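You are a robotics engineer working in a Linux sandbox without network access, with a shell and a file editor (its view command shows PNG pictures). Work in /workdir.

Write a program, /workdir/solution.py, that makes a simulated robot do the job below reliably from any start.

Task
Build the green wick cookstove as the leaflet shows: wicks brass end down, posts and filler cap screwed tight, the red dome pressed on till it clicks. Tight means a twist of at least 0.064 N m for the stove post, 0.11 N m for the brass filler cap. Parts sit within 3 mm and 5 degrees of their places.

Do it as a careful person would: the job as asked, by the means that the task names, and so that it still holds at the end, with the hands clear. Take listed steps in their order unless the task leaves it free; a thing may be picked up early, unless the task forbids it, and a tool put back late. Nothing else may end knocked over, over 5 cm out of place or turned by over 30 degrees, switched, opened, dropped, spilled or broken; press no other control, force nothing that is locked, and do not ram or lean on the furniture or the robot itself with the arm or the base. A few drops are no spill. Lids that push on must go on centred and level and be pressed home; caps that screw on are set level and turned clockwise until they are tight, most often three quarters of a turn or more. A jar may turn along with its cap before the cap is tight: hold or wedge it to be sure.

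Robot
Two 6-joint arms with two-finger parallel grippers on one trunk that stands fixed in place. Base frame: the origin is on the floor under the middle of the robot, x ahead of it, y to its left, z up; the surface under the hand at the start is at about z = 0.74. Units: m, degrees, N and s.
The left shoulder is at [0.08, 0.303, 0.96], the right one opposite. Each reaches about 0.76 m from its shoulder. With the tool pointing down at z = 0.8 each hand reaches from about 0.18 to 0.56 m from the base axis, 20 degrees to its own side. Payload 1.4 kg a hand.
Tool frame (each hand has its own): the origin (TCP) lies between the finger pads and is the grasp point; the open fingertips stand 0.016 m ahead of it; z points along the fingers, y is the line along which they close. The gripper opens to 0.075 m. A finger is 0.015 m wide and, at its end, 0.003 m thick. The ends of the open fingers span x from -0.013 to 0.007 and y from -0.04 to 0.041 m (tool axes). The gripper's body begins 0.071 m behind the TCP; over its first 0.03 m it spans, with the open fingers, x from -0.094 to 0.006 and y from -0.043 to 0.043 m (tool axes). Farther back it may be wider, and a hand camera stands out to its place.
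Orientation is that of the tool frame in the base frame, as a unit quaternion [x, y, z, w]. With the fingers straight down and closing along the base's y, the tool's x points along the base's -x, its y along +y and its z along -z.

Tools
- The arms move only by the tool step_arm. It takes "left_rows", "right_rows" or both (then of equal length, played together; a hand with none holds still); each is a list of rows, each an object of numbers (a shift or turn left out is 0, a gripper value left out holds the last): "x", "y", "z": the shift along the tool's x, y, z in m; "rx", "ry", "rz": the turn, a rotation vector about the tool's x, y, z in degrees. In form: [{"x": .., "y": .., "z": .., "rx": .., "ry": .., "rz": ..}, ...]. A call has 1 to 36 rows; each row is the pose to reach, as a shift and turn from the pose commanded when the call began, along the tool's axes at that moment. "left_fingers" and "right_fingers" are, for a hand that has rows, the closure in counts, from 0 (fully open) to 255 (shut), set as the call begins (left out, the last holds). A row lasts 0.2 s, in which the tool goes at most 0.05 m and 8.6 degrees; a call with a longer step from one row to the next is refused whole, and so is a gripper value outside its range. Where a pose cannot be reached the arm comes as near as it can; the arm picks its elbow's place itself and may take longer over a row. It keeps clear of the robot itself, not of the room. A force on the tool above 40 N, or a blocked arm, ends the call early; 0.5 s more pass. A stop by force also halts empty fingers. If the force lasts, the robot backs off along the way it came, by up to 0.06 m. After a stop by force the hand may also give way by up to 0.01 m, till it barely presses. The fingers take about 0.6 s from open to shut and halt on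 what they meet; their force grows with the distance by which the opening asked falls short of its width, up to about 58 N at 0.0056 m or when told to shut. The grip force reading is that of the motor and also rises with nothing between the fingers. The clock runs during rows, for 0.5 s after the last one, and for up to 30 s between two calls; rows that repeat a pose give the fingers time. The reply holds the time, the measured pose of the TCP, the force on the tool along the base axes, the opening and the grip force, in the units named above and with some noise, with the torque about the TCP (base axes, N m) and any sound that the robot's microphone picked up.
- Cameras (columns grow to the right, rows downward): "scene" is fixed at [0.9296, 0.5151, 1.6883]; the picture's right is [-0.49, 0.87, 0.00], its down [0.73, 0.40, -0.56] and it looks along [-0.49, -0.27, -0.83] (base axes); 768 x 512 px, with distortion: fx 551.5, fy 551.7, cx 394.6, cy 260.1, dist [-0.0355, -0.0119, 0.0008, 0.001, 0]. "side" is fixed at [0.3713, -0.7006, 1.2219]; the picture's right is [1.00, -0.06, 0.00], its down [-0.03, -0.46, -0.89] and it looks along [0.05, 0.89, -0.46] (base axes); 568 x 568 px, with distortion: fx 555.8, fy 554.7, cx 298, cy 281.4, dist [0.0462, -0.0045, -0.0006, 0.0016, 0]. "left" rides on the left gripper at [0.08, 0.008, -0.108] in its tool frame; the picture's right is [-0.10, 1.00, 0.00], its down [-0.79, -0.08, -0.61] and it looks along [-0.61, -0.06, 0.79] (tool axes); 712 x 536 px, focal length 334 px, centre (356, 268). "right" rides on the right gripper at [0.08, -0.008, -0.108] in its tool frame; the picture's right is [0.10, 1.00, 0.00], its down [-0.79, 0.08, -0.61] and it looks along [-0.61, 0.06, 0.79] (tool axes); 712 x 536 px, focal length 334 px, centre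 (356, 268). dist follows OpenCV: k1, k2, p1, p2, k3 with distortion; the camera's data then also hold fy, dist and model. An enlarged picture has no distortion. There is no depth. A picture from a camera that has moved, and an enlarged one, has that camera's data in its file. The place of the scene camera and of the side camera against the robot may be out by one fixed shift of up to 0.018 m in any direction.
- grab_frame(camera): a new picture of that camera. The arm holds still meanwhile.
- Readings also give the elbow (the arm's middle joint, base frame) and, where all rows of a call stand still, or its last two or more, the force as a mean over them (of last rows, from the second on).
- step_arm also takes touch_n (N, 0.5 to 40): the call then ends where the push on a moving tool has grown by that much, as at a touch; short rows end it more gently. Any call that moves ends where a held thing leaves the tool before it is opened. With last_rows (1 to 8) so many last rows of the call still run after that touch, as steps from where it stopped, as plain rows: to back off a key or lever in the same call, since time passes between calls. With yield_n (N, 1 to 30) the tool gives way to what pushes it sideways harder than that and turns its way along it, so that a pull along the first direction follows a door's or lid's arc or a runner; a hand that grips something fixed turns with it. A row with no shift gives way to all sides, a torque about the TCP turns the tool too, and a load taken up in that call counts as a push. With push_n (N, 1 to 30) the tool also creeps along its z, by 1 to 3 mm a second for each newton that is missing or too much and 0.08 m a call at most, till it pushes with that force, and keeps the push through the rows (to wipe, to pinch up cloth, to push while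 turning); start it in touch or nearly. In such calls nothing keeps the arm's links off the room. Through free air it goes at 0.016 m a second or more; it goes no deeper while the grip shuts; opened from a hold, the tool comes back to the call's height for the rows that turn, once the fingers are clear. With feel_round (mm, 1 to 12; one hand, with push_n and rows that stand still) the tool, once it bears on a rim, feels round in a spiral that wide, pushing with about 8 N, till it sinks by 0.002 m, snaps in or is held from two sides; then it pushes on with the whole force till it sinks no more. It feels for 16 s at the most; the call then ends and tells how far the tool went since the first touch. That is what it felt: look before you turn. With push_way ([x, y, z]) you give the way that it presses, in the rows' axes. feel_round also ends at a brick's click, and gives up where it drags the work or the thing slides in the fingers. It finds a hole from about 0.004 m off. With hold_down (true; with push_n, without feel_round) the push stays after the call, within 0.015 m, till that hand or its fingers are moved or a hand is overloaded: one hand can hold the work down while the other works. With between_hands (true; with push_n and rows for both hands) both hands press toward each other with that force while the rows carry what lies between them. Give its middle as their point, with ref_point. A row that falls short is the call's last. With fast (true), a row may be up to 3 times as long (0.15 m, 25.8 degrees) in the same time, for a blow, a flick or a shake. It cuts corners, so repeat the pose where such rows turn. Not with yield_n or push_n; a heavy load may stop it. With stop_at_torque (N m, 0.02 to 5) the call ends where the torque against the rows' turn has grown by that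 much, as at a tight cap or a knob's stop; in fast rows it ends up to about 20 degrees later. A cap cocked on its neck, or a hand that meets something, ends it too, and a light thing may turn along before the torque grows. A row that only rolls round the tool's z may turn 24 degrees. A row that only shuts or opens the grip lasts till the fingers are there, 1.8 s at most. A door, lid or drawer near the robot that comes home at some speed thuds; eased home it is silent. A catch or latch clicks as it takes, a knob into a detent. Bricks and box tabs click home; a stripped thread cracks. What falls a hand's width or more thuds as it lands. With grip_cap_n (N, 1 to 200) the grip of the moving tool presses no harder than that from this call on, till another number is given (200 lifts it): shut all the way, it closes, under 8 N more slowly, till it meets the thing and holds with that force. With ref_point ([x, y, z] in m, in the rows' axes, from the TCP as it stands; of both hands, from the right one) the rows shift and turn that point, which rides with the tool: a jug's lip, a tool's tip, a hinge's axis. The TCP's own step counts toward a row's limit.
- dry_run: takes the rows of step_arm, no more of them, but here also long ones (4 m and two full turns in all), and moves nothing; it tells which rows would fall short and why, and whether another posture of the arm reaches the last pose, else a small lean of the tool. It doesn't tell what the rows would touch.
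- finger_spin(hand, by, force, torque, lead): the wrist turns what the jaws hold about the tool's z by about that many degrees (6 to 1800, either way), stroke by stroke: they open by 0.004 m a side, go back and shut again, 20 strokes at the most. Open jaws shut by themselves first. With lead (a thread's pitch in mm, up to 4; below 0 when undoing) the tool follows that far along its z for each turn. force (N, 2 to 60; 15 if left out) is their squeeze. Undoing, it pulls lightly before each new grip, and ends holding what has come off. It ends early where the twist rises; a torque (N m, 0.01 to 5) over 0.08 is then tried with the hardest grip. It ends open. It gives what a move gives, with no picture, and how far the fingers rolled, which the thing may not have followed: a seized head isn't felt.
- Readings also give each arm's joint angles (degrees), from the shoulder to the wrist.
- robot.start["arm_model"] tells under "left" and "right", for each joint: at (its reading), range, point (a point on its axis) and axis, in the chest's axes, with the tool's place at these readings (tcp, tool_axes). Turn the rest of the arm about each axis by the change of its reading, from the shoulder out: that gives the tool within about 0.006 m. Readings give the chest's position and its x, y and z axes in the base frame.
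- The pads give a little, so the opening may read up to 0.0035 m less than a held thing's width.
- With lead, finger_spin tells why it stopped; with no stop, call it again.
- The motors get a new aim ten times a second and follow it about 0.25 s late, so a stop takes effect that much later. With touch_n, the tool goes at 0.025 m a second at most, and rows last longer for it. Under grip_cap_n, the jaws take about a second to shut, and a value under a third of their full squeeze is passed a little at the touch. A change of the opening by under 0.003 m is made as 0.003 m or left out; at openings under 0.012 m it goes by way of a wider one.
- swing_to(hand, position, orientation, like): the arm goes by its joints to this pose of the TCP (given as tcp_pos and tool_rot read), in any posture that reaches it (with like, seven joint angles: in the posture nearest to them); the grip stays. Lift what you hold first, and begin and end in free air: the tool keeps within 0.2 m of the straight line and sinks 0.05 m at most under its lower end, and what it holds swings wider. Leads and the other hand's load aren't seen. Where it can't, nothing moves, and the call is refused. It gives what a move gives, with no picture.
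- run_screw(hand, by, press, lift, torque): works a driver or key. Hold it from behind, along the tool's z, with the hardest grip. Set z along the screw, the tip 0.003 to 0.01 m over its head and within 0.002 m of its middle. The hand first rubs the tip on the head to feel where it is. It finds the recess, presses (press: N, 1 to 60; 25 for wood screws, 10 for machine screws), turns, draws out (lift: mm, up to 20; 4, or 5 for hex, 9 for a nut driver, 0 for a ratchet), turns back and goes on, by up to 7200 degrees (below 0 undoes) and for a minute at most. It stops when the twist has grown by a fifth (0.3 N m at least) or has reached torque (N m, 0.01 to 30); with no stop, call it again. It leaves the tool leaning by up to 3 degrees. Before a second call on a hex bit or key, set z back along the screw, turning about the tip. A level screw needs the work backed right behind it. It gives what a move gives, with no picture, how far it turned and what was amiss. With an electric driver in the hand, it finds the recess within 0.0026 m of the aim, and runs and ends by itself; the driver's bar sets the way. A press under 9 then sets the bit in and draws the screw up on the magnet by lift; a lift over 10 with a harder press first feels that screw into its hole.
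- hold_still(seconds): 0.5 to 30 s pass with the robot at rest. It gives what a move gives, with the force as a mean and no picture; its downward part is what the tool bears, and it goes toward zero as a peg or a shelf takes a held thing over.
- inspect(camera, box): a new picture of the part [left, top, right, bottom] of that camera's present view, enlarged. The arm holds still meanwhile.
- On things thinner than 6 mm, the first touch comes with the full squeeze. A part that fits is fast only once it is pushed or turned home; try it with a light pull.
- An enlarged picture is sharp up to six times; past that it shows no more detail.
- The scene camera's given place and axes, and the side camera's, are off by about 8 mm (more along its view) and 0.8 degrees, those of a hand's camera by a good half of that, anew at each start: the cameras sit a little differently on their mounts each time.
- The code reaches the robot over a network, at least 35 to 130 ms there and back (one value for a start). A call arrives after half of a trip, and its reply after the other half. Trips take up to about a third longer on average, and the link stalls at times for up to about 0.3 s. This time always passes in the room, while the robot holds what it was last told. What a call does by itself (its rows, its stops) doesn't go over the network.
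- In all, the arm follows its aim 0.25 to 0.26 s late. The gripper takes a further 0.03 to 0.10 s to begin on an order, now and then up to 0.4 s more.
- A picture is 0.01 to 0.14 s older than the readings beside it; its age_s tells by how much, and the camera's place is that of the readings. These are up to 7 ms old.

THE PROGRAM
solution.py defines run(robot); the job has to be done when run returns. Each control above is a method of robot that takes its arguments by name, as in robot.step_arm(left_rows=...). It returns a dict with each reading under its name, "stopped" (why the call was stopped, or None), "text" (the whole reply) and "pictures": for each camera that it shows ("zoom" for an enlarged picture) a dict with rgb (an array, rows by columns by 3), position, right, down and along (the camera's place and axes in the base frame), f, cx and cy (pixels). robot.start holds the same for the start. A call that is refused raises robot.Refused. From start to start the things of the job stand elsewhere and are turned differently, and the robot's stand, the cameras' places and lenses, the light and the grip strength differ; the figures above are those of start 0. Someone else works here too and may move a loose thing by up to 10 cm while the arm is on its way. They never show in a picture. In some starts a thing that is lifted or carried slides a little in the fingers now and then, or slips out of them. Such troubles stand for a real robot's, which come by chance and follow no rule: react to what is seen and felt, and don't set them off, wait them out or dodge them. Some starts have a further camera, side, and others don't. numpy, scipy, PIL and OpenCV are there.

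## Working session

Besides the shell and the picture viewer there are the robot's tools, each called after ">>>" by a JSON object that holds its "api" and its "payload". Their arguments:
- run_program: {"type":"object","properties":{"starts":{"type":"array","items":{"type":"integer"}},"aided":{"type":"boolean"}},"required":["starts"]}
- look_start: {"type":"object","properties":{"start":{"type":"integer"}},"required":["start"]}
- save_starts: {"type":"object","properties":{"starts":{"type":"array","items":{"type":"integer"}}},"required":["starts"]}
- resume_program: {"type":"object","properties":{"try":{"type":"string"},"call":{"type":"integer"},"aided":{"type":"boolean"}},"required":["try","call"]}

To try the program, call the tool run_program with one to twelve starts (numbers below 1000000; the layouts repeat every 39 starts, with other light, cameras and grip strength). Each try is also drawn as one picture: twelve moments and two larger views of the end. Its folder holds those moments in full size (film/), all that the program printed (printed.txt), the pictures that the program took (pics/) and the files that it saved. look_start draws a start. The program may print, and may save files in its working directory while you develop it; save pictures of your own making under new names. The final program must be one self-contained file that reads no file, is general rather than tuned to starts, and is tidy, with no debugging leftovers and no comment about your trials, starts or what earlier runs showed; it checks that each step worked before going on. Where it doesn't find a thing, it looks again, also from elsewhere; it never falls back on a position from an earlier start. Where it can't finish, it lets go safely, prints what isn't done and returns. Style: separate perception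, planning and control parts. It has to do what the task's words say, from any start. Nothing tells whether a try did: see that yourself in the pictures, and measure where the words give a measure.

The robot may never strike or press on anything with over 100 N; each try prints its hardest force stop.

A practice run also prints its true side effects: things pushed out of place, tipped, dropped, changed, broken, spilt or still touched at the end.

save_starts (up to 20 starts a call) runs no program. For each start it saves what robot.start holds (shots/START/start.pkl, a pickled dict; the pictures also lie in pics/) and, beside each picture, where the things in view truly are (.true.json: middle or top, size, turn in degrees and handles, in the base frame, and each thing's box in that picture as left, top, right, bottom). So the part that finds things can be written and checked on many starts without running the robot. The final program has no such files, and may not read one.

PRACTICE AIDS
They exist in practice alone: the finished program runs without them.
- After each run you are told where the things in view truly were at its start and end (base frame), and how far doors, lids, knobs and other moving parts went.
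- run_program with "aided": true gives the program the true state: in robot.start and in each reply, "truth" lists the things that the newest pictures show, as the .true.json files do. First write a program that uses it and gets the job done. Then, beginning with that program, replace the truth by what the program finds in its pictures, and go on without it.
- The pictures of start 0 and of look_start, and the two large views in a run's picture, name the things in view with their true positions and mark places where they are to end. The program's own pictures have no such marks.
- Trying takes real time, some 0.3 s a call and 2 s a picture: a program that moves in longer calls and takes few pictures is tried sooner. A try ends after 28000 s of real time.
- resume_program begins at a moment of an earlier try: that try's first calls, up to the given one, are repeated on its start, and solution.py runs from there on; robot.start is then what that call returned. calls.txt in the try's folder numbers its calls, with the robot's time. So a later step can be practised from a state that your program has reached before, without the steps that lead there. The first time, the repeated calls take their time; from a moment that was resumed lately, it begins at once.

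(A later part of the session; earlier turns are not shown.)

```bash
cd /workdir && cat src/staging.py src/room.py
```

```text
from planning import *

SHOULDERS = np.array([Kinematics(side).base[:2] for side in ('left', 'right')])


def lean_for(points, height, spare=0.015):
    """How far each of the two hands must lean to get over these points (x, y) at that height above the table, with stretch to spare."""
    kin, leans = Kinematics('left'), np.arange(0, 73, 4)
    out, _, down = np.array([tool_axes(0, lean) @ [kin.CRANK, 0, kin.WRIST + kin.HAND] for lean in leans]).T
    span = kin.UPPER + np.hypot(kin.FORE, kin.FORE_SIDE) - spare
    reach = kin.SHOULDER + out + np.sqrt(span ** 2 - (TABLE + height - down - kin.base[2]) ** 2)
    distance = np.linalg.norm(np.reshape(points, (-1, 2)) - SHOULDERS[:, None], axis=2)
    return np.interp(distance, reach, leans) + 300 * np.maximum(distance - reach[-1], 0)


def awkwardness(lean):
    return (np.maximum(lean - Reach.BEST_LEAN, 0) / 18) ** 2


def grip_height(model):
    return GRIPS[model].spots[0][2] * MM


def floor_balls(points, radius):
    return np.c_[points, np.full(len(points), TABLE + MM), np.full(len(points), radius)]


def spoke(at, turns):
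    """The point at (mm) of a thing, counted from its middle, when the thing has these turns."""
    return polar(np.hypot(*at) * MM, bearing(at) + turns).T


def swing_in(model, grip):
    """How a thing moves, in its own axes, when the fingers shut on it. Askew on a fin of the ring, they turn it their way."""
    x, y, _, heading = grip.spots[0]
    about = pose([x * MM, y * MM, 0])
    return turned(about, wrap(2 * (heading - bearing((x, y)))) / 2 * (model is RING)) @ inv(about)


class Tow:
    """A pull on a standing thing: the grip, the poses of the thing as first held and the small parts that it would run over."""

    def __init__(self, grip, poses, swept):
        self.grip, self.poses, self.swept = grip, poses, swept
        self.side = self.hold = None


class Layout:
    """Plans how to bring things to where the arms reach them well, on the stretch of table on which they were found."""
    SMALL = (DOME, CAP, SPREADER)
    DRAG_RADIUS = 0.075
    WAYS, LENGTHS = np.arange(0, 360, 10), np.arange(0, 0.301, 0.01)

    def __init__(self, things):
        self.things = things
        points = np.concatenate([outline(thing)[:, :2] for thing in things])
        self.edges = ConvexHull(np.r_[points, np.c_[np.full(len(points), points[:, 0].min()), points[:, 1]]]).equations
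        self.grid = np.array(list(itertools.product(*(np.arange(low, high, 0.02) for low, high in zip(points.min(axis=0), points.max(axis=0))))))

    def inset(self, points):
        """How far the points lie inside the known table."""
        return -(points @ self.edges[:, :2].T + self.edges[:, 2]).max(axis=1)

    def bulks(self, apart):
        return np.concatenate([TRUNK] + [bulks_at(o.model, o.pose) for o in self.things if not any(map(o.rides_on, apart))])

    def strays(self):
        """The small parts that stand on the table."""
        return [o for o in self.things if o.model in self.SMALL and o.parent is None]

    def tank_effort(self, middles, turns):
        """How awkward the whole job is with the tank at these places."""
        total = 3 * (np.maximum(0.11 - self.inset(middles), 0) / 0.05) ** 2 + (np.maximum(0.42 - middles[:, 0], 0) / 0.02) ** 2
        total += (np.maximum(0.02 - self.inset(middles + spoke(PEG, turns)), 0) / 0.01) ** 2
        for model, (places, height, (_, _, rise, _)) in ASSEMBLY.items():
            part = next(o for o in self.things if o.model is model)
            taking = awkwardness(lean_for(part.pose[:2, 3], grip_height(model) + 0.05)) * (model not in self.SMALL)
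            for at in places:
                points, level = middles + spoke(at, turns), height * MM + grip_height(model)
                behind = 0
                if model in (DOME, CAP):
                    rays = points - SHOULDERS[:, None]
                    behind = 40 * ramp(np.sum(rays * (points - middles), axis=2) / np.linalg.norm(rays, axis=2), 0.035, 0.09)
                putting = awkwardness(lean_for(points, level + rise * MM) + behind * (model is DOME) / 4)
                cost = np.minimum(np.maximum(taking, putting), putting + (5 if model is RING else 2)).min(axis=0)
                if model is RING:
                    cost += cost ** 2 / 3
                if model in THREADS:
                    cost += awkwardness(lean_for(points, level, 0.04) + behind).min(axis=0)
                total += cost / np.sqrt(len(places))
        return total

    def ring_effort(self, middles, turns):
        return 3 * awkwardness(lean_for(middles, grip_height(RING), 0.05)).min(axis=0) + (np.maximum(0.1 - self.inset(middles), 0) / 0.02) ** 2

    def trails(self, start, at):
        """The middles and turns that a thing takes as its point at is pulled each way over each length. It follows like a trailer."""
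        radius, turn = np.hypot(*at) * MM, bearing(start[:3, 0])
        skew = wrap(bearing(at) + turn - self.WAYS)[:, None]
        fading = np.exp(-self.LENGTHS * radius / (radius ** 2 + self.DRAG_RADIUS ** 2))
        turns = (turn - skew + 2 * np.degrees(np.arctan(np.tan(np.radians(skew) / 2) * fading))).ravel()
        pulled = (polar(1, self.WAYS).T[:, None] * self.LENGTHS[:, None]).reshape(-1, 2)
        return start[:2, 3] + spoke(at, turn) + pulled - spoke(at, turns), turns, np.repeat(np.abs(skew) < 125, len(self.LENGTHS))

    def offers(self, thing, grip, effort):
        """The tows by one grip that leave the thing better placed, each with its cost."""
        swing = swing_in(thing.model, grip)
        middles, turns, steady = self.trails(thing.pose @ swing, grip.spots[0][:2])
        now = thing.pose[None, :2, 3], np.array([bearing(thing.pose[:3, 0])])
        shape = len(self.WAYS), len(self.LENGTHS)
        ever = lambda flags: np.logical_or.accumulate(flags.reshape(shape), axis=1).ravel()
        small = self.strays()
        bulks, radius = self.bulks([thing] + small), thing.model.bulks[0, 5] + 0.015 * (thing.model is RING)

        def gap(middles, turns):
            knob = gaps(bulks, floor_balls(middles + spoke(KNOB, turns), 0.014) + [0, 0, 0.07, 0]) if thing.model is TANK else 1.0
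            return np.minimum(gaps(bulks, floor_balls(middles, radius)), knob)

        least = np.minimum(0.012, gap(*now) - 0.002 + 0.15 * np.tile(self.LENGTHS, shape[0]))
        allowed = steady & ~ever(gap(middles, turns) < least) & (self.inset(middles) > 0.06)
        swept = {o: ever(gaps(bulks_at(o.model, o.pose), floor_balls(middles, radius)) < 0.02) for o in small}
        cost = effort(middles, turns) - effort(*now) + 0.3 * sum(swept.values()) + 0.002 * np.abs(wrap(turns - now[1]))
        poses = lambda k: [pose([*middles[i], TABLE], rot_z(turns[i])) @ inv(swing) for i in range(k - k % shape[1], k + 1)]
        for k in np.flatnonzero(allowed & (cost < -0.6)):
            yield cost[k], lambda k=k: Tow(grip, poses(k), [o for o in small if swept[o][k]])

    def tow(self, thing, reaches):
        """The tow that helps most, with the arm's side and its hold, or None. Reaches tells each side's reach without some things."""
        effort = self.tank_effort if thing.model is TANK else self.ring_effort
        riders, options = [o for o in self.things if o.parent is thing], []
        for grip in HITCHES[thing.model]:
            if any(np.linalg.norm(o.local[:2, 3] / MM - grip.spots[0][:2]) < 10 for o in riders):
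                continue
            holds = [(cost, side, hold) for side, reach in reaches(self.strays()).items() for cost, hold in reach.grasps(thing.pose, grip)]
            holds.sort(key=lambda option: option[0])
            options += [(cost + 0.2 * holds[0][0], make, holds) for cost, make in self.offers(thing, grip, effort) if holds]
        for _, make, holds in sorted(options, key=lambda option: option[0])[:400]:
            tow = make()
            around = reaches([thing] + riders + tow.swept)
            rated = ((cost + around[side].strain(tow.poses[-1] @ hold, 0.03), side, hold) for cost, side, hold in holds)
            for cost, side, hold in sorted(rated, key=lambda option: option[0])[:6]:
                costs = (around[side].strain(t @ hold, 0) + around[side].crowding(t @ hold, 0.03, tow.grip.opening)
                         for t in tow.poses[::-4] + tow.poses)
                if cost < holds[0][0] + 3 and np.inf not in costs:
                    tow.side, tow.hold = side, hold
                    return tow
        return None

    def spots(self, part, goal, rise, trail=()):
        """Free places on the table for a part, off the tank's trail, best first for bringing it there and later on to the goal."""
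        model, grid = part.model, self.grid
        level = grip_height(model)
        radius = max(model.radius, part.fallen * model.height / 2)
        gap = gaps(np.concatenate([self.bulks([part])] + [bulks_at(TANK, t) for t in trail]), floor_balls(grid, radius))
        here, there = (awkwardness(lean_for(points, level + 0.04)) for points in (part.pose[:2, 3], grid))
        last = awkwardness(lean_for(goal[:2, 3], goal[2, 3] - TABLE + level + rise))
        cost = np.maximum(here, there).min(axis=0) + np.maximum(there, last).min(axis=0) + (0.025 / np.maximum(gap, MM)) ** 2
        cost += np.linalg.norm(grid - part.pose[:2, 3], axis=1) + 30 * np.maximum(0.36 - grid[:, 0], 0)
        free = np.flatnonzero((gap > 0.02) & (self.inset(grid) > radius + 0.005))
        return [Seat(None, pose([*grid[k], TABLE])) for k in free[np.argsort(cost[free])][:24:3]]


class Righting:
    """Plans how a fallen part is stood up: a long one in one of the seats, a squat one by letting it tip onto its foot.
    A move consists of its cost, the arm's side, the tool's pose for gripping, and a seat or else the tool's pose for letting go."""
    HEADINGS = range(0, 360, 15)

    def __init__(self, part, seats, spots, reaches):
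        self.model, self.grip, self.reaches = part.model, GRIPS[part.model], reaches
        self.inverted, self.spots = part.pose[2, 2] < -0.9, [spot.pose[:3, 3] for spot in spots]
        self.starts = [turned(part.pose, turn) for turn in self.HEADINGS] if self.inverted else [rolled(part.pose)]
        ends = (self.end(side, hold, seats) for side in reaches for hold in scoops(self.model, [0], range(-60, -9, 5)))
        self.ends = [end for end in ends if end[0] < np.inf]

    def best(self, side, hold, places):
        return self.reaches[side].best([place @ hold for place in places], 0.03, self.grip.opening)

    def end(self, side, hold, seats):
        """The cheapest way to stand the part up with that hold: the cost, the side, the hold and the goal."""
        if self.model in Layout.SMALL:
            places = lambda tilt: [tipped(self.model, spot + 0.002 * UP, way, tilt) for spot in self.spots[:5] for way in self.HEADINGS]
            options = [(cost + tilt / 15, t) for tilt in (10, 20, 30) for cost, t in [self.best(side, hold, places(tilt))]]
        else:
            options = [(self.reaches[side].at(seat.pose, hold, self.grip, seat.rise)[0], seat) for seat in seats]
        cost, goal = min(options, key=lambda option: option[0])
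        return cost, side, hold, goal

    def direct(self, places):
        """The cheapest move that stands the part up when it lies at one of these places."""
        moves = ((cost + more, side, t, goal) for cost, side, hold, goal in self.ends for more, t in [self.best(side, hold, places)])
        return min(moves, key=lambda move: move[0], default=(np.inf,))

    def relays(self):
        """The moves that lay the part down on its side where it can be stood up from."""
        takes = sorted(((*self.best(side, hold, self.starts), side, hold) for side in self.reaches
                        for hold in scoops(self.model, [0, 180], range(-30, 61, 6))), key=lambda take: take[0])
        for spot, heading in itertools.product(self.spots, self.HEADINGS[::2]):
            onward, bed = self.direct([tipped(self.model, spot, heading)])[0], tipped(self.model, spot, heading, 90 + 12 * self.inverted)
            for cost, t, side, hold in takes[:10] if onward < np.inf else ():
                yield onward + cost + self.best(side, hold, [bed])[0], side, t, bed @ hold

    def move(self):
        """The next move. Its cost is infinite if there is none."""
        direct = self.direct(self.starts)
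        return direct if direct[0] < 8 else min([direct, *self.relays()], key=lambda move: move[0])
from parts import *
import itertools


def balls_along(corners, radius, gap):
    """Balls (x, y, z, radius) along a chain of corners, all in mm."""
    corners = np.array(corners, float)
    points = [np.linspace(a, b, int(np.linalg.norm(b - a) / gap) + 2) for a, b in zip(corners, corners[1:])]
    return np.c_[np.concatenate(points), np.full(sum(map(len, points)), radius)] * MM


@lru_cache(maxsize=None)
def finger_balls(width):
    """Balls that outline the fingers, in the tool's axes, for an opening in whole mm."""
    chains = [([(7, 0, -13), (7, 0, 16), (-5, 0, 16), (-15, 0, 6), (-28, 0, -13)], 3), ([(7, 6.5, -13), (7, 2, 16), (-5, 2, 16), (-28, 4, -13)], 3),
              ([(7, 0, -13), (7, 0, -66)], 7), ([(7, 6.5, -13), (7, 16, -35), (7, 34, -66)], 7),
              ([(-28, 2, -13), (-36, 2, -25), (-80, 5, -66)], 7), ([(-10, 6, -13), (-20, 13, -35), (-45, 28, -66)], 7)]
    one = np.concatenate([balls_along(corners, 0, gap) for corners, gap in chains]) + [0, width * MM / 2, 0, 0]
    return np.r_[one, one * [1, -1, 1, 1]]


def body_balls():
    """Balls that outline the gripper's rail, motor and camera, in the tool's axes."""
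    chains = [balls_along([(-2, -62, z), (-2, 62, z), (-86, 45, z), (-86, -45, z), (-2, -62, z)], 9, 12) for z in (-74, -93)]
    chains += [balls_along([(-44, 0, -95), (-44, 0, -170)], 34, 20), balls_along([(-10, 0, -128), (80, 0, -128)], 12, 14)]
    return np.concatenate(chains + [balls_along([(90, -8, -121), (90, 8, -121)], 24, 20)])


BODY_BALLS = body_balls()
TRUNK = [bulk(0, 820, 895, (35, 0), half=(125, 425)), bulk(45, 895, 1800, (-40, 0))] + [bulk(62, 895, 1020, (60, y)) for y in (-300, 300)]


def carry_balls(t, balls):
    return np.c_[apply(t, balls[:, :3]), balls[:, 3]]


@lru_cache(maxsize=None)
def skin(model):
    """Balls that outline a thing, in its own axes."""
    rings = []
    for x, y, half_x, half_y, _, radius, low, high, turn in model.bulks:
        count = 4 * int(radius / 0.0064 + 1)
        around = np.array([polar(1, a) for a in (np.arange(count) + 0.5) * 360 / count])
        outline = (around * radius + np.sign(around) * (half_x, half_y)) @ rot([0, 0, turn])[:2, :2].T + (x, y)
        rings += [np.c_[outline, np.full(len(outline), z), np.zeros(len(outline))] for z in np.linspace(low, high, int((high - low) / 0.02) + 2)]
    return np.concatenate(rings)


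def outline(thing):
    return apply(thing.pose, skin(thing.model)[:, :3])


def arm_balls(kin, t, width):
    """Balls that outline the hand, the wrist and the forearm when the tool is at t."""
    elbow, pitch, yaw = kin.frames(kin.inverse(t)[0])[0][2:5]
    links = np.r_[np.linspace(elbow, pitch, 7), np.linspace(pitch, yaw, 3)]
    return np.r_[carry_balls(t, np.r_[finger_balls(int(np.ceil(width / MM))), BODY_BALLS]), np.c_[links, np.full(len(links), 0.045)]]


def arm_bulks(kin, t, width):
    """The room that is left to an arm: some way round it, and all above it."""
    return np.array([bulk(17 + 1.3 * r, z - r - 30, 2e3, (x, y)) for x, y, z, r in arm_balls(kin, t, width)[::5] / MM])


def bulks_at(model, t):
    """The room that a thing takes at pose t."""
    if t[2, 2] < 0.9:
        (x, y, z), axis, radius = apply(t, model.middle) / MM, t[:3, :3] @ model.middle / MM, model.radius / MM
        return bulk(radius, z - abs(axis[2]) - radius, z + abs(axis[2]) + radius, (x, y), half=(np.hypot(*axis[:2]), 0), turn=bearing(axis))[None]
    bulks = model.bulks.copy()
    bulks[:, :2] = apply(t, np.c_[bulks[:, :2], np.zeros(len(bulks))])[:, :2]
    bulks[:, 6:8] += t[2, 3]
    bulks[:, 8] += np.radians(bearing(t[:3, 0]))
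    return bulks


def gaps(bulks, balls):
    """The distance from each ball to the nearest of the bulks."""
    x, y, half_x, half_y, bore, radius, floor, top, turn = bulks.T[:, :, None]
    dx, dy, c, s = balls[:, 0] - x, balls[:, 1] - y, np.cos(turn), np.sin(turn)
    out = np.hypot(np.maximum(np.abs(c * dx + s * dy) - half_x, 0), np.maximum(np.abs(c * dy - s * dx) - half_y, 0))
    side, over = np.maximum(out - radius, bore - out), np.maximum(floor - balls[:, 2], balls[:, 2] - top)
    distance = np.hypot(np.maximum(side, 0), np.maximum(over, 0)) + np.minimum(np.maximum(side, over), 0)
    return distance.min(axis=0, initial=1.0) - balls[:, 3]


class Room:
    """The table and whatever stands on it."""
    FAR = 0.05

    def __init__(self, many):
        self.bulks = np.concatenate([np.zeros((0, 9))] + list(many))
        self.extent = np.hypot(self.bulks[:, 2], self.bulks[:, 3]) + self.bulks[:, 5]

    def clearance(self, balls, table=True):
        low, high = (balls[:, :3] - balls[:, 3:]).min(axis=0) - self.FAR, (balls[:, :3] + balls[:, 3:]).max(axis=0) + self.FAR
        near = np.all((self.bulks[:, :2] + self.extent[:, None] > low[:2]) & (self.bulks[:, :2] - self.extent[:, None] < high[:2]), axis=1)
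        least = min(self.FAR, low[2] + self.FAR - TABLE) if table else self.FAR
        bulks = self.bulks[near & (self.bulks[:, 7] > low[2])]
        return gaps(bulks, balls[balls[:, 2] - balls[:, 3] < bulks[:, 7].max(initial=0) + self.FAR]).min(initial=least)
```

```bash
cd /workdir && sed -n 1,250p src/fitter.py
```

```text
from work import *


class Unseen(Trouble):
    """A thing does not show where it should be."""

    def __init__(self, thing):
        super().__init__(f'the {thing.model.name} is not where it should be')
        self.thing = thing


class Misheld(Trouble):
    """A part cannot be put in its seat as it sits in the fingers."""


class Fitter:
    """Picks parts up, brings them to their seats and fastens them."""
    TRIES = 6
    AIMS = [(0, 0)] * 2 + [polar(0.8, way) for way in (0, 120, 240)] + [polar(1.4, way) for way in (60, 180, 300)]

    def __init__(self, cell):
        self.cell, self.eyes, self.belief, self.retaken = cell, cell.eyes, cell.belief, set()

    def holder(self, part):
        return next((arm for arm in self.cell.arms if arm.load is part), None)

    def plan(self, part, seat, origin=None):
        """The cost, the arm and the hold that serve best to take a part to the seat, from another seat or from where it stands."""
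        origin = origin or Seat(None, part.pose, rise=part.seat.rise / MM if part.seat else 30)
        stations = [(origin.pose, origin.rise), (seat.pose, seat.rise)]
        grips = [(GRIPS[part.model], 0.0)] + ([(FAR_GRIPS[part.model], 3.0)] if part.model in FAR_GRIPS and seat.parent is None else [])
        options = [(cost + risk, arm, poses) for grip, risk in grips for arm in self.cell.arms
                   for cost, poses in [self.cell.reach(arm, [part]).carry(grip, stations)]]
        cost, arm, poses = min(options, key=lambda option: option[0])
        return cost, arm, inv(origin.pose) @ poses[0] if cost < np.inf else None

    def plan_pass(self, part, seat):
        """The cost, the arm and the hold that serve to take a part up and pass it to the other arm, which reaches the seat."""
        for lean, arm in itertools.product((44, 36, 52, 60, 28), self.cell.arms):
            mine, its = self.cell.reach(arm, [part]), self.cell.reach(self.cell.partner(arm), [part])
            hold = PASSING_GRIP.holds(lean)[0]
            cost, t = mine.at(part.pose, hold, PASSING_GRIP, 0.03)
            if cost < np.inf and mine.meeting(its, part.model, hold, seat):
                return cost, arm, inv(part.pose) @ t
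        return np.inf, None, None

    def close_in(self, arm, part, grip, hold):
        """Brings the open fingers round the part, which is measured on the way."""
        base, expected, target = part.parent if isinstance(part.parent, Thing) else part, part.pose, part.pose @ hold
        above = 0.025 if part.model is TANK else outline(part)[:, 2].max() - target[2, 3] + 0.019
        things = [part] if base is part else [base, part]
        hover = lambda height: arm.mover().column(part.pose @ hold, (part.pose @ hold)[2, 3] + height)
        out, down = -target[2, 0], -target[2, 2]
        back = np.clip(((target[2, 3] - expected[2, 3] + above + 0.035) * out - 0.055) / down, 0, 0.1)
        lookouts = [raised(target, above + 0.035) @ pose(-share * back * np.array([-down, 0, out])) for share in (1, 0.5)]
        self.cell.travel(arm, lookouts + [hover(above + 0.035)], max(grip.opening, 0.05))
        self.eyes.doubt(base)
        fits = self.eyes.look([arm], things, widely=[base])
        seen, spotted = fits[part].good, not fits[base].good and self.cell.spot(part)
        if not (fits[base].good or spotted or seen and fits[base].count < 40):
            raise Unseen(base)
        if np.linalg.norm((part.pose - expected)[:3, 3]) > 0.015:
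            raise Trouble(f'the {part.model.name} has moved')
        aim = hover(above)
        if not fits[base].good or np.linalg.norm((aim - arm.pose)[:2, 3]) > 0.04:
            self.cell.travel(arm, [hover(above + 0.01), hover(above + 0.03)], grip.opening)
        arm.creep(arm.pose, aim, 0.012, opening=grip.opening, rest=1)
        fit = self.eyes.look([arm], [part], widely=[part])[part]
        if not fit.good and (fit.count > 25 if seen else not spotted):
            raise Unseen(base if seen else part)
        target = raised(part.pose @ hold, -1.5 * MM * part.fallen)
        for goal in (hover(above - 0.003), blend(hover(above), target, 0.5), target):
            arm.creep(aim, goal, 0.008)
            aim = goal
            if arm.pose[2, 3] > goal[2, 3] + 0.006:
                raise Trouble(f'the fingers do not get round the {part.model.name}')
        arm.settle(target, within=0.8 * MM, tries=4)
        debug('arm', 'at grip', arm, target)

    def seize(self, arm, part, grip, hold):
        self.close_in(arm, part, grip, hold)
        if not arm.shut(grip):
            raise Trouble(f'the fingers missed the {part.model.name}')
        if arm.width < grip.thickness - 0.0026 and part not in self.retaken:
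            self.retaken.add(part)
            raise Trouble(f'the {part.model.name} lies at the edge of the pads')
        debug('arm', 'gripped', arm, part.pose @ hold)
        part.seat = part.seat or Seat(None, standing(part.pose))
        self.belief.attach(part, arm.tool)
        arm.load = part

    def take(self, arm, part, hold):
        """Grips the part, lifts it clear and measures how it sits in the fingers."""
        self.seize(arm, part, GRIPS[part.model], hold)
        arm.lift(part.seat.rise, 0.008)
        self.eyes.doubt(part)
        self.eyes.look([arm], [part], widely=[part])
        debug('held', offset(inv(hold), part.local) * U)

    def pick(self, part, seat):
        """Takes the part out of where it stands, in a way that suits the seat. Returns the arm."""
        cost, arm, hold = self.plan(part, seat)
        if cost == np.inf and part.model is RING:
            cost, arm, hold = self.plan_pass(part, seat)
        if cost == np.inf:
            raise Trouble(f'no arm can take the {part.model.name} to its place')
        debug('PLAN', part.model.name, arm.side, round(cost, 2), round(np.degrees(np.arccos(-hold[2, 2]))), round(bearing((part.pose @ hold)[:3, 1]) - 90))
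        self.take(arm, part, hold)
        return arm

    def hand_over(self, giver, seat):
        """Passes the load to the other hand, in a hold that suits the seat. Returns that arm."""
        part, taker = giver.load, self.cell.partner(giver)
        meeting = self.cell.reach(giver, [part]).meeting(self.cell.reach(taker, [part]), part.model, inv(part.local), seat)
        if meeting is None:
            raise Trouble(f'the {part.model.name} cannot be passed to the other hand')
        debug('HANDOVER', meeting[0][:3, 3], round(bearing(meeting[0][:3, 0])), round(np.degrees(np.arccos(-meeting[1][2, 2]))))
        self.cell.park(taker)
        self.cell.travel(giver, [meeting[0] @ inv(part.local)])
        self.seize(taker, part, GRIPS[part.model], meeting[1])
        self.withdraw(giver, part)
        self.cell.park(giver)
        self.eyes.doubt(part)
        self.eyes.look([taker], [part], widely=[part])
        return taker

    def tow(self, thing, tow):
        """Pulls a standing thing over the table, lets go of it and finds it anew."""
        arm = self.cell.arm(tow.side)
        self.cell.park(self.cell.partner(arm))
        self.seize(arm, thing, tow.grip, tow.hold)
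        path = [thing.pose @ inv(tow.poses[0]) @ t @ tow.hold for t in tow.poses]
        drag = unit(path[-1][:3, 3] - arm.pose[:3, 3]) * (3.5 if thing.model is TANK else 1.0)
        try:
            arm.follow([arm.loaded(t, t[:3, 3], drag) for t in path], pace=0.01, swing=4)
            debug('arm', 'towed', arm, path[-1])
            arm.go(arm.pose, rest=1)
        finally:
            self.belief.reset(thing, standing(thing.pose @ swing_in(thing.model, tow.grip)), None, STANDING)
            arm.open(tow.grip.opening)
        arm.lift(0.05)
        self.cell.find_again(thing)
        debug('TOWED', offset(tow.poses[-1], thing.pose) * U, thing.pose[:2, 3], round(bearing(thing.pose[:3, 0])))

    def over(self, arm, seat, turn, height):
        """The tool's pose that has its load that high over the seat."""
        return raised(turned(seat.pose, turn) @ inv(arm.load.local), height)

    def sight(self, arm, part, seat, near, carried=None):
        """Measures the part, what its seat is on and the parts next to it. Returns those that should show and do not."""
        mouth, shell = apply(seat.pose, seat.depth * UP), skin(part.model)[:, :3]
        foot = mouth + shell[shell[:, 2] == 0] + 0.01 * UP
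        beside = {SPREADER: INNER, RING: POST}.get(part.model)
        base = [] if seat.parent is None else [seat.parent]
        things = base + [part] + [o for o in self.cell.things(beside) if o.parent is seat.parent]
        points = np.concatenate([outline(part), cube(mouth, 0.04)] + [outline(o) for o in base if not near])
        fits = self.eyes.look(self.cell.onlookers(arm, part, foot, part.model is POST), things, points, [part] + base, carried)
        seat_shows = near or any(fits[thing].good for thing in things if thing is not part)
        return base * (not seat_shows) + [part] * (not fits[part].good)

    def survey_seat(self, arm, seat):
        """Measures the load and the seat afresh."""
        expected = seat.pose
        self.eyes.doubt(arm.load, seat.parent, arm.tool)
        unseen = self.sight(arm, arm.load, seat, near=False, carried=arm.load)
        if unseen:
            raise Unseen(unseen[0])
        if np.linalg.norm((seat.pose - expected)[:3, 3]) > 0.015:
            raise Trouble(f'the {seat.parent.model.name} has moved')

    def delivery(self, arm, seat):
        """The tool's best pose for having its load in the seat, or None. If need be, the fingertips may graze what the seat is on."""
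        part = arm.load
        for graze in (0, 8 * MM if seat.parent is None else 2.5 * MM + seat.rest * (part.model in THREADS)):
            cost, t = self.cell.reach(arm, [part]).at(raised(seat.pose, graze), inv(part.local), GRIPS[part.model], seat.rise - graze)
            if cost < np.inf:
                return raised(t, -graze)
        return None

    def line_up(self, arm, seat):
        """Brings the load high over the seat. Returns its turn against the seat."""
        t = self.delivery(arm, seat)
        if t is None:
            raise Misheld(f'the {arm.load.model.name} cannot be put down as it is held')
        turn = seat.turn(t @ arm.load.local)
        self.cell.travel(arm, [arm.mover().column(t, t[2, 3] + max(seat.rise, 0.06) + 0.001)])
        self.survey_seat(arm, seat)
        return turn

    def lower(self, arm, seat, turn, drop, wiggle=0.0):
        """Lowers the load by drop and steers it toward the seat's axis, twisting it to and fro by wiggle."""
        height = seat.miss(arm.load.pose)[1]
        turns = [turn + wiggle, turn - wiggle, turn] if wiggle else [turn]
        arm.descend(drop, *(self.over(arm, seat, t, height) for t in turns), pace=0.004 if height < seat.depth + 0.008 else 0.012)
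        debug('rel', 'drop %.1f' % (drop * 1e3), arm, seat)

    def approach(self, arm, seat, turn, usual):
        """Brings the load down to just over the seat's mouth. Returns the upward force that the arm reads when it meets nothing,
        or None if it met something on the way. That force is expected to stay under the usual one."""
        near, forces = seat.depth + 0.007, []
        for height in np.r_[np.arange(near + 0.014, seat.miss(arm.load.pose)[1] - 0.004, 0.03)[::-1], near + 0.005, near]:
            self.lower(arm, seat, turn, max(MM, seat.miss(arm.load.pose)[1] - height))
            forces.append(arm.force[2])
            if forces[-1] > min(forces[0], usual) + 4:
                return None
        self.eyes.doubt(arm.load, share=1 / 3)
        if arm.load in self.sight(arm, arm.load, seat, near=True):
            raise Unseen(arm.load)
        return max(forces[-2:])

    def sink(self, arm, seat, turn, free):
        """Feels the load into the seat, in small steps at its mouth. Tells whether it seems to have come to rest there."""
        part, stalls, waits = arm.load, 0, 0
        for _ in range(30):
            aside, height, _ = seat.miss(part.pose)
            push = arm.force[2] - free
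            if height < seat.rest + (2.2 if push > 2.5 else -2.0) * MM:
                return True
            if push > 2.5:
                stalls += 1
                if stalls > (5 if height < seat.depth - 2.5 * MM else 2):
                    break
                if stalls % 3 == 1:
                    self.eyes.doubt(part, arm.tool, share=0.4)
                    self.sight(arm, part, seat, near=True)
                    if seat.miss(part.pose)[1] < seat.rest + 2.2 * MM:
                        return True
                self.lower(arm, seat, turn, (0.4 if push < 4.5 else 0) * MM, min(12.0, np.degrees(2 * MM / part.model.radius)))
            elif height < seat.depth - 2.5 * MM:
                self.lower(arm, seat, turn, np.clip(height - seat.rest + MM, 1.5 * MM, 0.016))
            else:
                astray = aside > seat.play + 0.6 * MM and 0 < height - seat.depth < 3 * MM and waits < 2
                waits += astray
                self.lower(arm, seat, turn, (0.5 if astray else 2.4) * MM)
        return seat.parent is None or part.model in THREADS and seat.miss(part.pose)[1] < seat.depth - 2.5 * MM

    def on_thread(self, arm, seat):
        """Whether a new look shows the load on its thread, where it stands safely without the hand."""
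        self.eyes.doubt(arm.load, seat.parent, arm.tool, share=0.5)
        unseen = self.sight(arm, arm.load, seat, near=False)
        debug('rel', 'on thread?', arm, seat)
        return not unseen and seat.takes(arm.load, 4.5 * MM)

    def hop(self, arm, seat, turn, touched):
        """Lifts the load clear of the seat's mouth. If it may have caught its thread, it is first turned back as far as reach allows."""
        part, clear = arm.load, seat.depth + 0.004
        if touched and part.model in THREADS:
            back = next((by for by in (30, 20, 10) if arm.mover().stretch(self.over(arm, seat, turn + by, clear + 0.006)) > 0.004), 0)
            self.lower(arm, seat, turn + back, 0)
            arm.lift(max(0.004, clear - seat.miss(part.pose)[1]), 0.005)
```

```bash
cd /workdir && sed -n 250,470p src/fitter.py
```

```text
            arm.lift(max(0.004, clear - seat.miss(part.pose)[1]), 0.005)
            self.lower(arm, seat, turn, 0)
        arm.lift(max(0.01, seat.depth + 0.032 - seat.miss(part.pose)[1]), 0.005)
        if seat.miss(part.pose)[1] < clear:
            raise Trouble(f'the {part.model.name} cannot be lifted off its place')

    def insert(self, arm, seat, turn):
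        """Brings the load from over the seat to rest in it. If it is caught at the mouth, comes down anew, a little aside."""
        part = arm.load
        for tries, aim in enumerate(map(seat.shifted, self.AIMS)):
            arm.clicked = False
            free = self.approach(arm, aim, turn, 1.5 + tries)
            if free is not None and self.sink(arm, aim, turn, free) and (part.model not in THREADS or self.on_thread(arm, seat)):
                return
            debug('HOP', part.model.name, free)
            self.hop(arm, seat, turn, free is not None)
            self.survey_seat(arm, seat)
        raise Misheld(f'the {part.model.name} does not go into its place')

    def press(self, arm, seat, turn):
        """Pushes the load straight down, ever harder, till it has clicked."""
        t, foot = self.over(arm, seat, turn, 0), seat.pose[:3, 3]
        for force in (9, 15, 21, 27, 33):
            if not arm.clicked:
                arm.follow([arm.loaded(t, foot, -force * UP)], pace=0.004, rest=2)
                debug('rel', 'f%d' % force, arm, seat)
        arm.go(t, pace=0.006)
        if not arm.clicked:
            raise Misheld(f'the {arm.load.model.name} does not click')

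    def withdraw(self, arm, part):
        """Opens the fingers and takes them off the part."""
        arm.open(GRIPS[part.model].opening)
        height = part.pose[2, 3] + part.model.height + 0.035
        arm.lift(height - arm.pose[2, 3], 0.012)
        poses = arm.mover().way_out(self.cell.room(arm=arm), arm.pose, height)
        if len(poses) > 1:
            arm.go(*poses, pace=0.008)

    def check(self, arm, part, seat):
        """Makes sure that the part, which the hand has left, stands in the seat."""
        self.eyes.doubt(seat.parent, share=0.5)
        if part in self.sight(arm, part, seat, near=True) and not self.cell.spot(part):
            raise Unseen(part)
        debug('SEATED', part.model.name, True, np.array(seat.miss(part.pose)) * [1e3, 1e3, 1])
        if not seat.takes(part):
            raise Trouble(f'the {part.model.name} does not sit right')

    def expect(self, part, seat, turn, height, doubt=1.0):
        """Takes the part to stand in the seat, at that turn and height."""
        play = seat.play / MM
        self.belief.reset(part, raised(turned(seat.local, turn), height), seat.parent, doubt ** 2 * spread([play, play, 1], [1, 1, 1]))
        part.seat = seat

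    def place(self, arm, seat):
        """Puts the load into the seat and lets go of it."""
        part = arm.load
        turn = self.line_up(arm, seat)
        self.insert(arm, seat, turn)
        snaps = part.model is DOME and seat.parent is self.cell.tank
        if snaps:
            self.press(arm, seat, turn)
        self.expect(part, seat, seat.turn(part.pose), 0 if snaps else seat.rest)
        self.withdraw(arm, part)
        self.check(arm, part, seat)

    def refuges(self, part):
        """Where a held part can be put aside: in the seat it came from or in its block, or else on the table."""
        seats = sorted(filter(None, (part.seat, part.home)), key=lambda seat: seat.parent is None)
        return seats + self.cell.layout.spots(part, part.pose, 0.03)

    def put_back(self, arm):
        arm.lift(0.03)
        seats = self.refuges(arm.load)
        self.place(arm, next((seat for seat in seats if self.delivery(arm, seat) is not None), seats[0]))

    def set_down(self, arm, t):
        """Lets go of the load on the table, with the tool at about that pose, and sees how the part comes to rest."""
        part = arm.load
        t = raised(t, TABLE + MM - apply(t @ part.local, skin(part.model)[:, :3])[:, 2].min())
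        self.cell.travel(arm, [arm.mover().column(t, t[2, 3] + 0.04)])
        arm.creep(arm.pose, t, 0.008)
        arm.settle(t, within=MM, tries=3)
        arm.open(GRIPS[part.model].opening)
        arm.lift(0.06)
        self.cell.find_again(part)

    def stand_up(self, part, seat):
        """Stands a fallen part up on the table, in its block or in the seat. It may have to be laid down elsewhere first."""
        for _ in range(4):
            spots = self.cell.layout.spots(part, seat.pose, seat.rise)
            cost, *move = Righting(part, [seat, part.home], spots, self.cell.reaches([part])).move()
            if cost == np.inf:
                break
            side, taken, goal = move
            arm = self.cell.arm(side)
            debug('RIGHTING', part.model.name, side, round(cost, 1), taken[:3, 3], 'lean', round(np.degrees(np.arcsin(-taken[2, 0]))), 'seat' if isinstance(goal, Seat) else (goal[:3, 3], round(np.degrees(np.arcsin(-goal[2, 0])))))
            self.cell.park(self.cell.partner(arm))
            self.take(arm, part, inv(part.pose) @ taken)
            if not isinstance(goal, Seat):
                self.set_down(arm, goal)
            elif self.delivery(arm, goal) is not None:
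                self.place(arm, goal)
            if not part.fallen:
                return
        raise Trouble(f'the {part.model.name} has fallen over and cannot be stood up')

    def locate(self, thing, seats):
        """Finds a thing that is not where it was taken to be: in one of those seats, or else on the table."""
        last = thing.pose
        for seat in seats:
            if np.linalg.norm((seat.pose - last)[:2, 3]) < 0.1:
                self.expect(thing, seat, seat.turn(last), seat.rest, 2.0)
                if self.cell.spot(thing):
                    return
        self.belief.reset(thing, standing(last), None, STANDING)
        self.cell.find_again(thing)

    def recover(self, part, trouble, seats):
        """Brings the hands and the belief into a state from which the part can be tried again."""
        debug('TROUBLE', trouble)
        lost = trouble.thing if isinstance(trouble, Unseen) else None
        for arm in self.cell.nearest_first(part.pose[:3, 3]):
            if arm.load is part and not (arm.holds() and (lost is not part or arm.grip.thickness > 0.004 or self.cell.spot(part))):
                arm.let_go()
                lost = part
            if arm.load is None and arm.grip is not None:
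                arm.open(arm.grip.opening)
            if arm.watching is None:
                arm.lift(0.05)
        if lost is part and not self.holder(part):
            self.locate(part, [seat for seat in dict.fromkeys([part.seat, *seats]) if seat and seat.parent])
        elif lost not in (None, part):
            self.cell.find_again(lost)

    def persist(self, part, action, seats=()):
        """Does something with the part, which is meant for those seats, and tries again after a trouble."""
        for left in reversed(range(self.TRIES)):
            try:
                return action()
            except Trouble as trouble:
                self.recover(part, trouble, seats)
                if not left:
                    raise

    def bring(self, part, seat):
        """Sees to it that the part stands in the seat. If the hold on it turns out not to serve, the part is put back."""
        if part.fallen:
            self.stand_up(part, seat)
        arm = self.holder(part)
        if arm is None and part.seat is seat and seat.takes(part):
            return
        arm = arm or self.pick(part, seat)
        if part.model is RING and self.delivery(arm, seat) is None:
            arm = self.hand_over(arm, seat)
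        try:
            self.place(arm, seat)
        except Misheld:
            self.put_back(arm)
            raise

    def move(self, part, seat):
        self.persist(part, lambda: self.bring(part, seat), [seat])

    def stroke(self, arm, part, at, start, end, harder):
        """Takes a new grip and turns the part clockwise. Returns the turn that it got to and the twist that it felt there."""
        arm.settle(at(start), within=MM, tries=2)
        if not arm.shut(GRIPS[part.model], harder):
            raise Trouble(f'the fingers missed the {part.model.name}')
        arc = lambda a, b: [arm.loaded(at(turn), part.pose[:3, 3], -1.5 * UP) for turn in np.linspace(a, b, int(abs(a - b) / 10) + 2)]
        arm.follow(arc(start, end), stop_at_torque=THREADS[part.model][0] + 0.04)
        now = start + np.degrees(rotvec(arm.pose[:3, :3] @ at(start)[:3, :3].T)[2])
        debug('arm', 'turned %.0f' % (start - now), arm, at(now))
        twists = [] if arm.stopped else [arm.torque[2]]
        while now > end + 4 and len(twists) < 3:
            arm.follow(arc(now, now - 6)[1:], swing=3.5)
            now, twists = now - 6, twists + [arm.torque[2]]
        debug('twists', np.array(twists))
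        return now, np.mean(twists or 0)

    def tighten(self, part, seat):
        """Screws a part that rests on its thread down till it is home and two strokes running find it tight."""
        grip, (tight, usual) = GRIPS[part.model], THREADS[part.model]
        halfway = lambda turn: raised(turned(seat.pose, turn), seat.rest / 2)
        (_, hold, start, end), arm = min(((self.cell.reach(arm, [part]).twist(halfway(0), grip), arm) for arm in self.cell.arms),
                                         key=lambda option: option[0][0])
        debug('TWIST', part.model.name, arm.side, round(np.degrees(np.arccos(-hold[2, 2]))), round(hold[2, 3], 3), round(start - end), 'risky' * int(_ - 1.5 * np.degrees(np.arccos(-hold[2, 2])) + start - end > 30))
        if start - end < 25:
            raise Trouble(f'no arm can turn the {part.model.name}')
        now, total, running = (start + end) / 2, 0, 0
        at = lambda turn: halfway(turn) @ hold
        self.cell.park(self.cell.partner(arm))
        self.close_in(arm, part, grip, inv(part.pose) @ at(now))
        while running < 2:
            if total > 2 * usual:
                raise Trouble(f'the {part.model.name} does not get tight')
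            begin = min(start, now + 50) if running else start
            arm.go(*map(at, np.linspace(now, begin, 12)))
            now, twist = self.stroke(arm, part, at, begin, max(end, begin - 50) if running else end, max(1, total / usual - 0.2))
            arm.open(grip.opening)
            self.eyes.doubt(seat.parent, share=0.25)
            self.belief.loosen(part, spread([0, 0, 0.5], 0))
            tank = self.eyes.look([arm], [seat.parent, part], widely=[seat.parent])[seat.parent]
            if not tank.good and tank.count > 40:
                raise Unseen(seat.parent)
            total, running = total + max(begin - now, 30), running + 1 if twist > tight + 0.025 else 0
            debug('screwed', round(total), np.array(seat.miss(part.pose)) * [1e3, 1e3, 1])
        arm.go(*map(at, np.linspace(now, (start + end) / 2, 8)))
        self.withdraw(arm, part)
        self.check(arm, part, seat)
        if seat.miss(part.pose)[1] > 2.2 * MM:
            raise Trouble(f'the {part.model.name} is tight but not home')

    def fit(self, part, seat):
        """Puts the part in its seat for good."""
        def attempt():
            self.bring(part, seat)
            if part.model in THREADS:
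                self.tighten(part, seat)

        self.persist(part, attempt, [seat])
```

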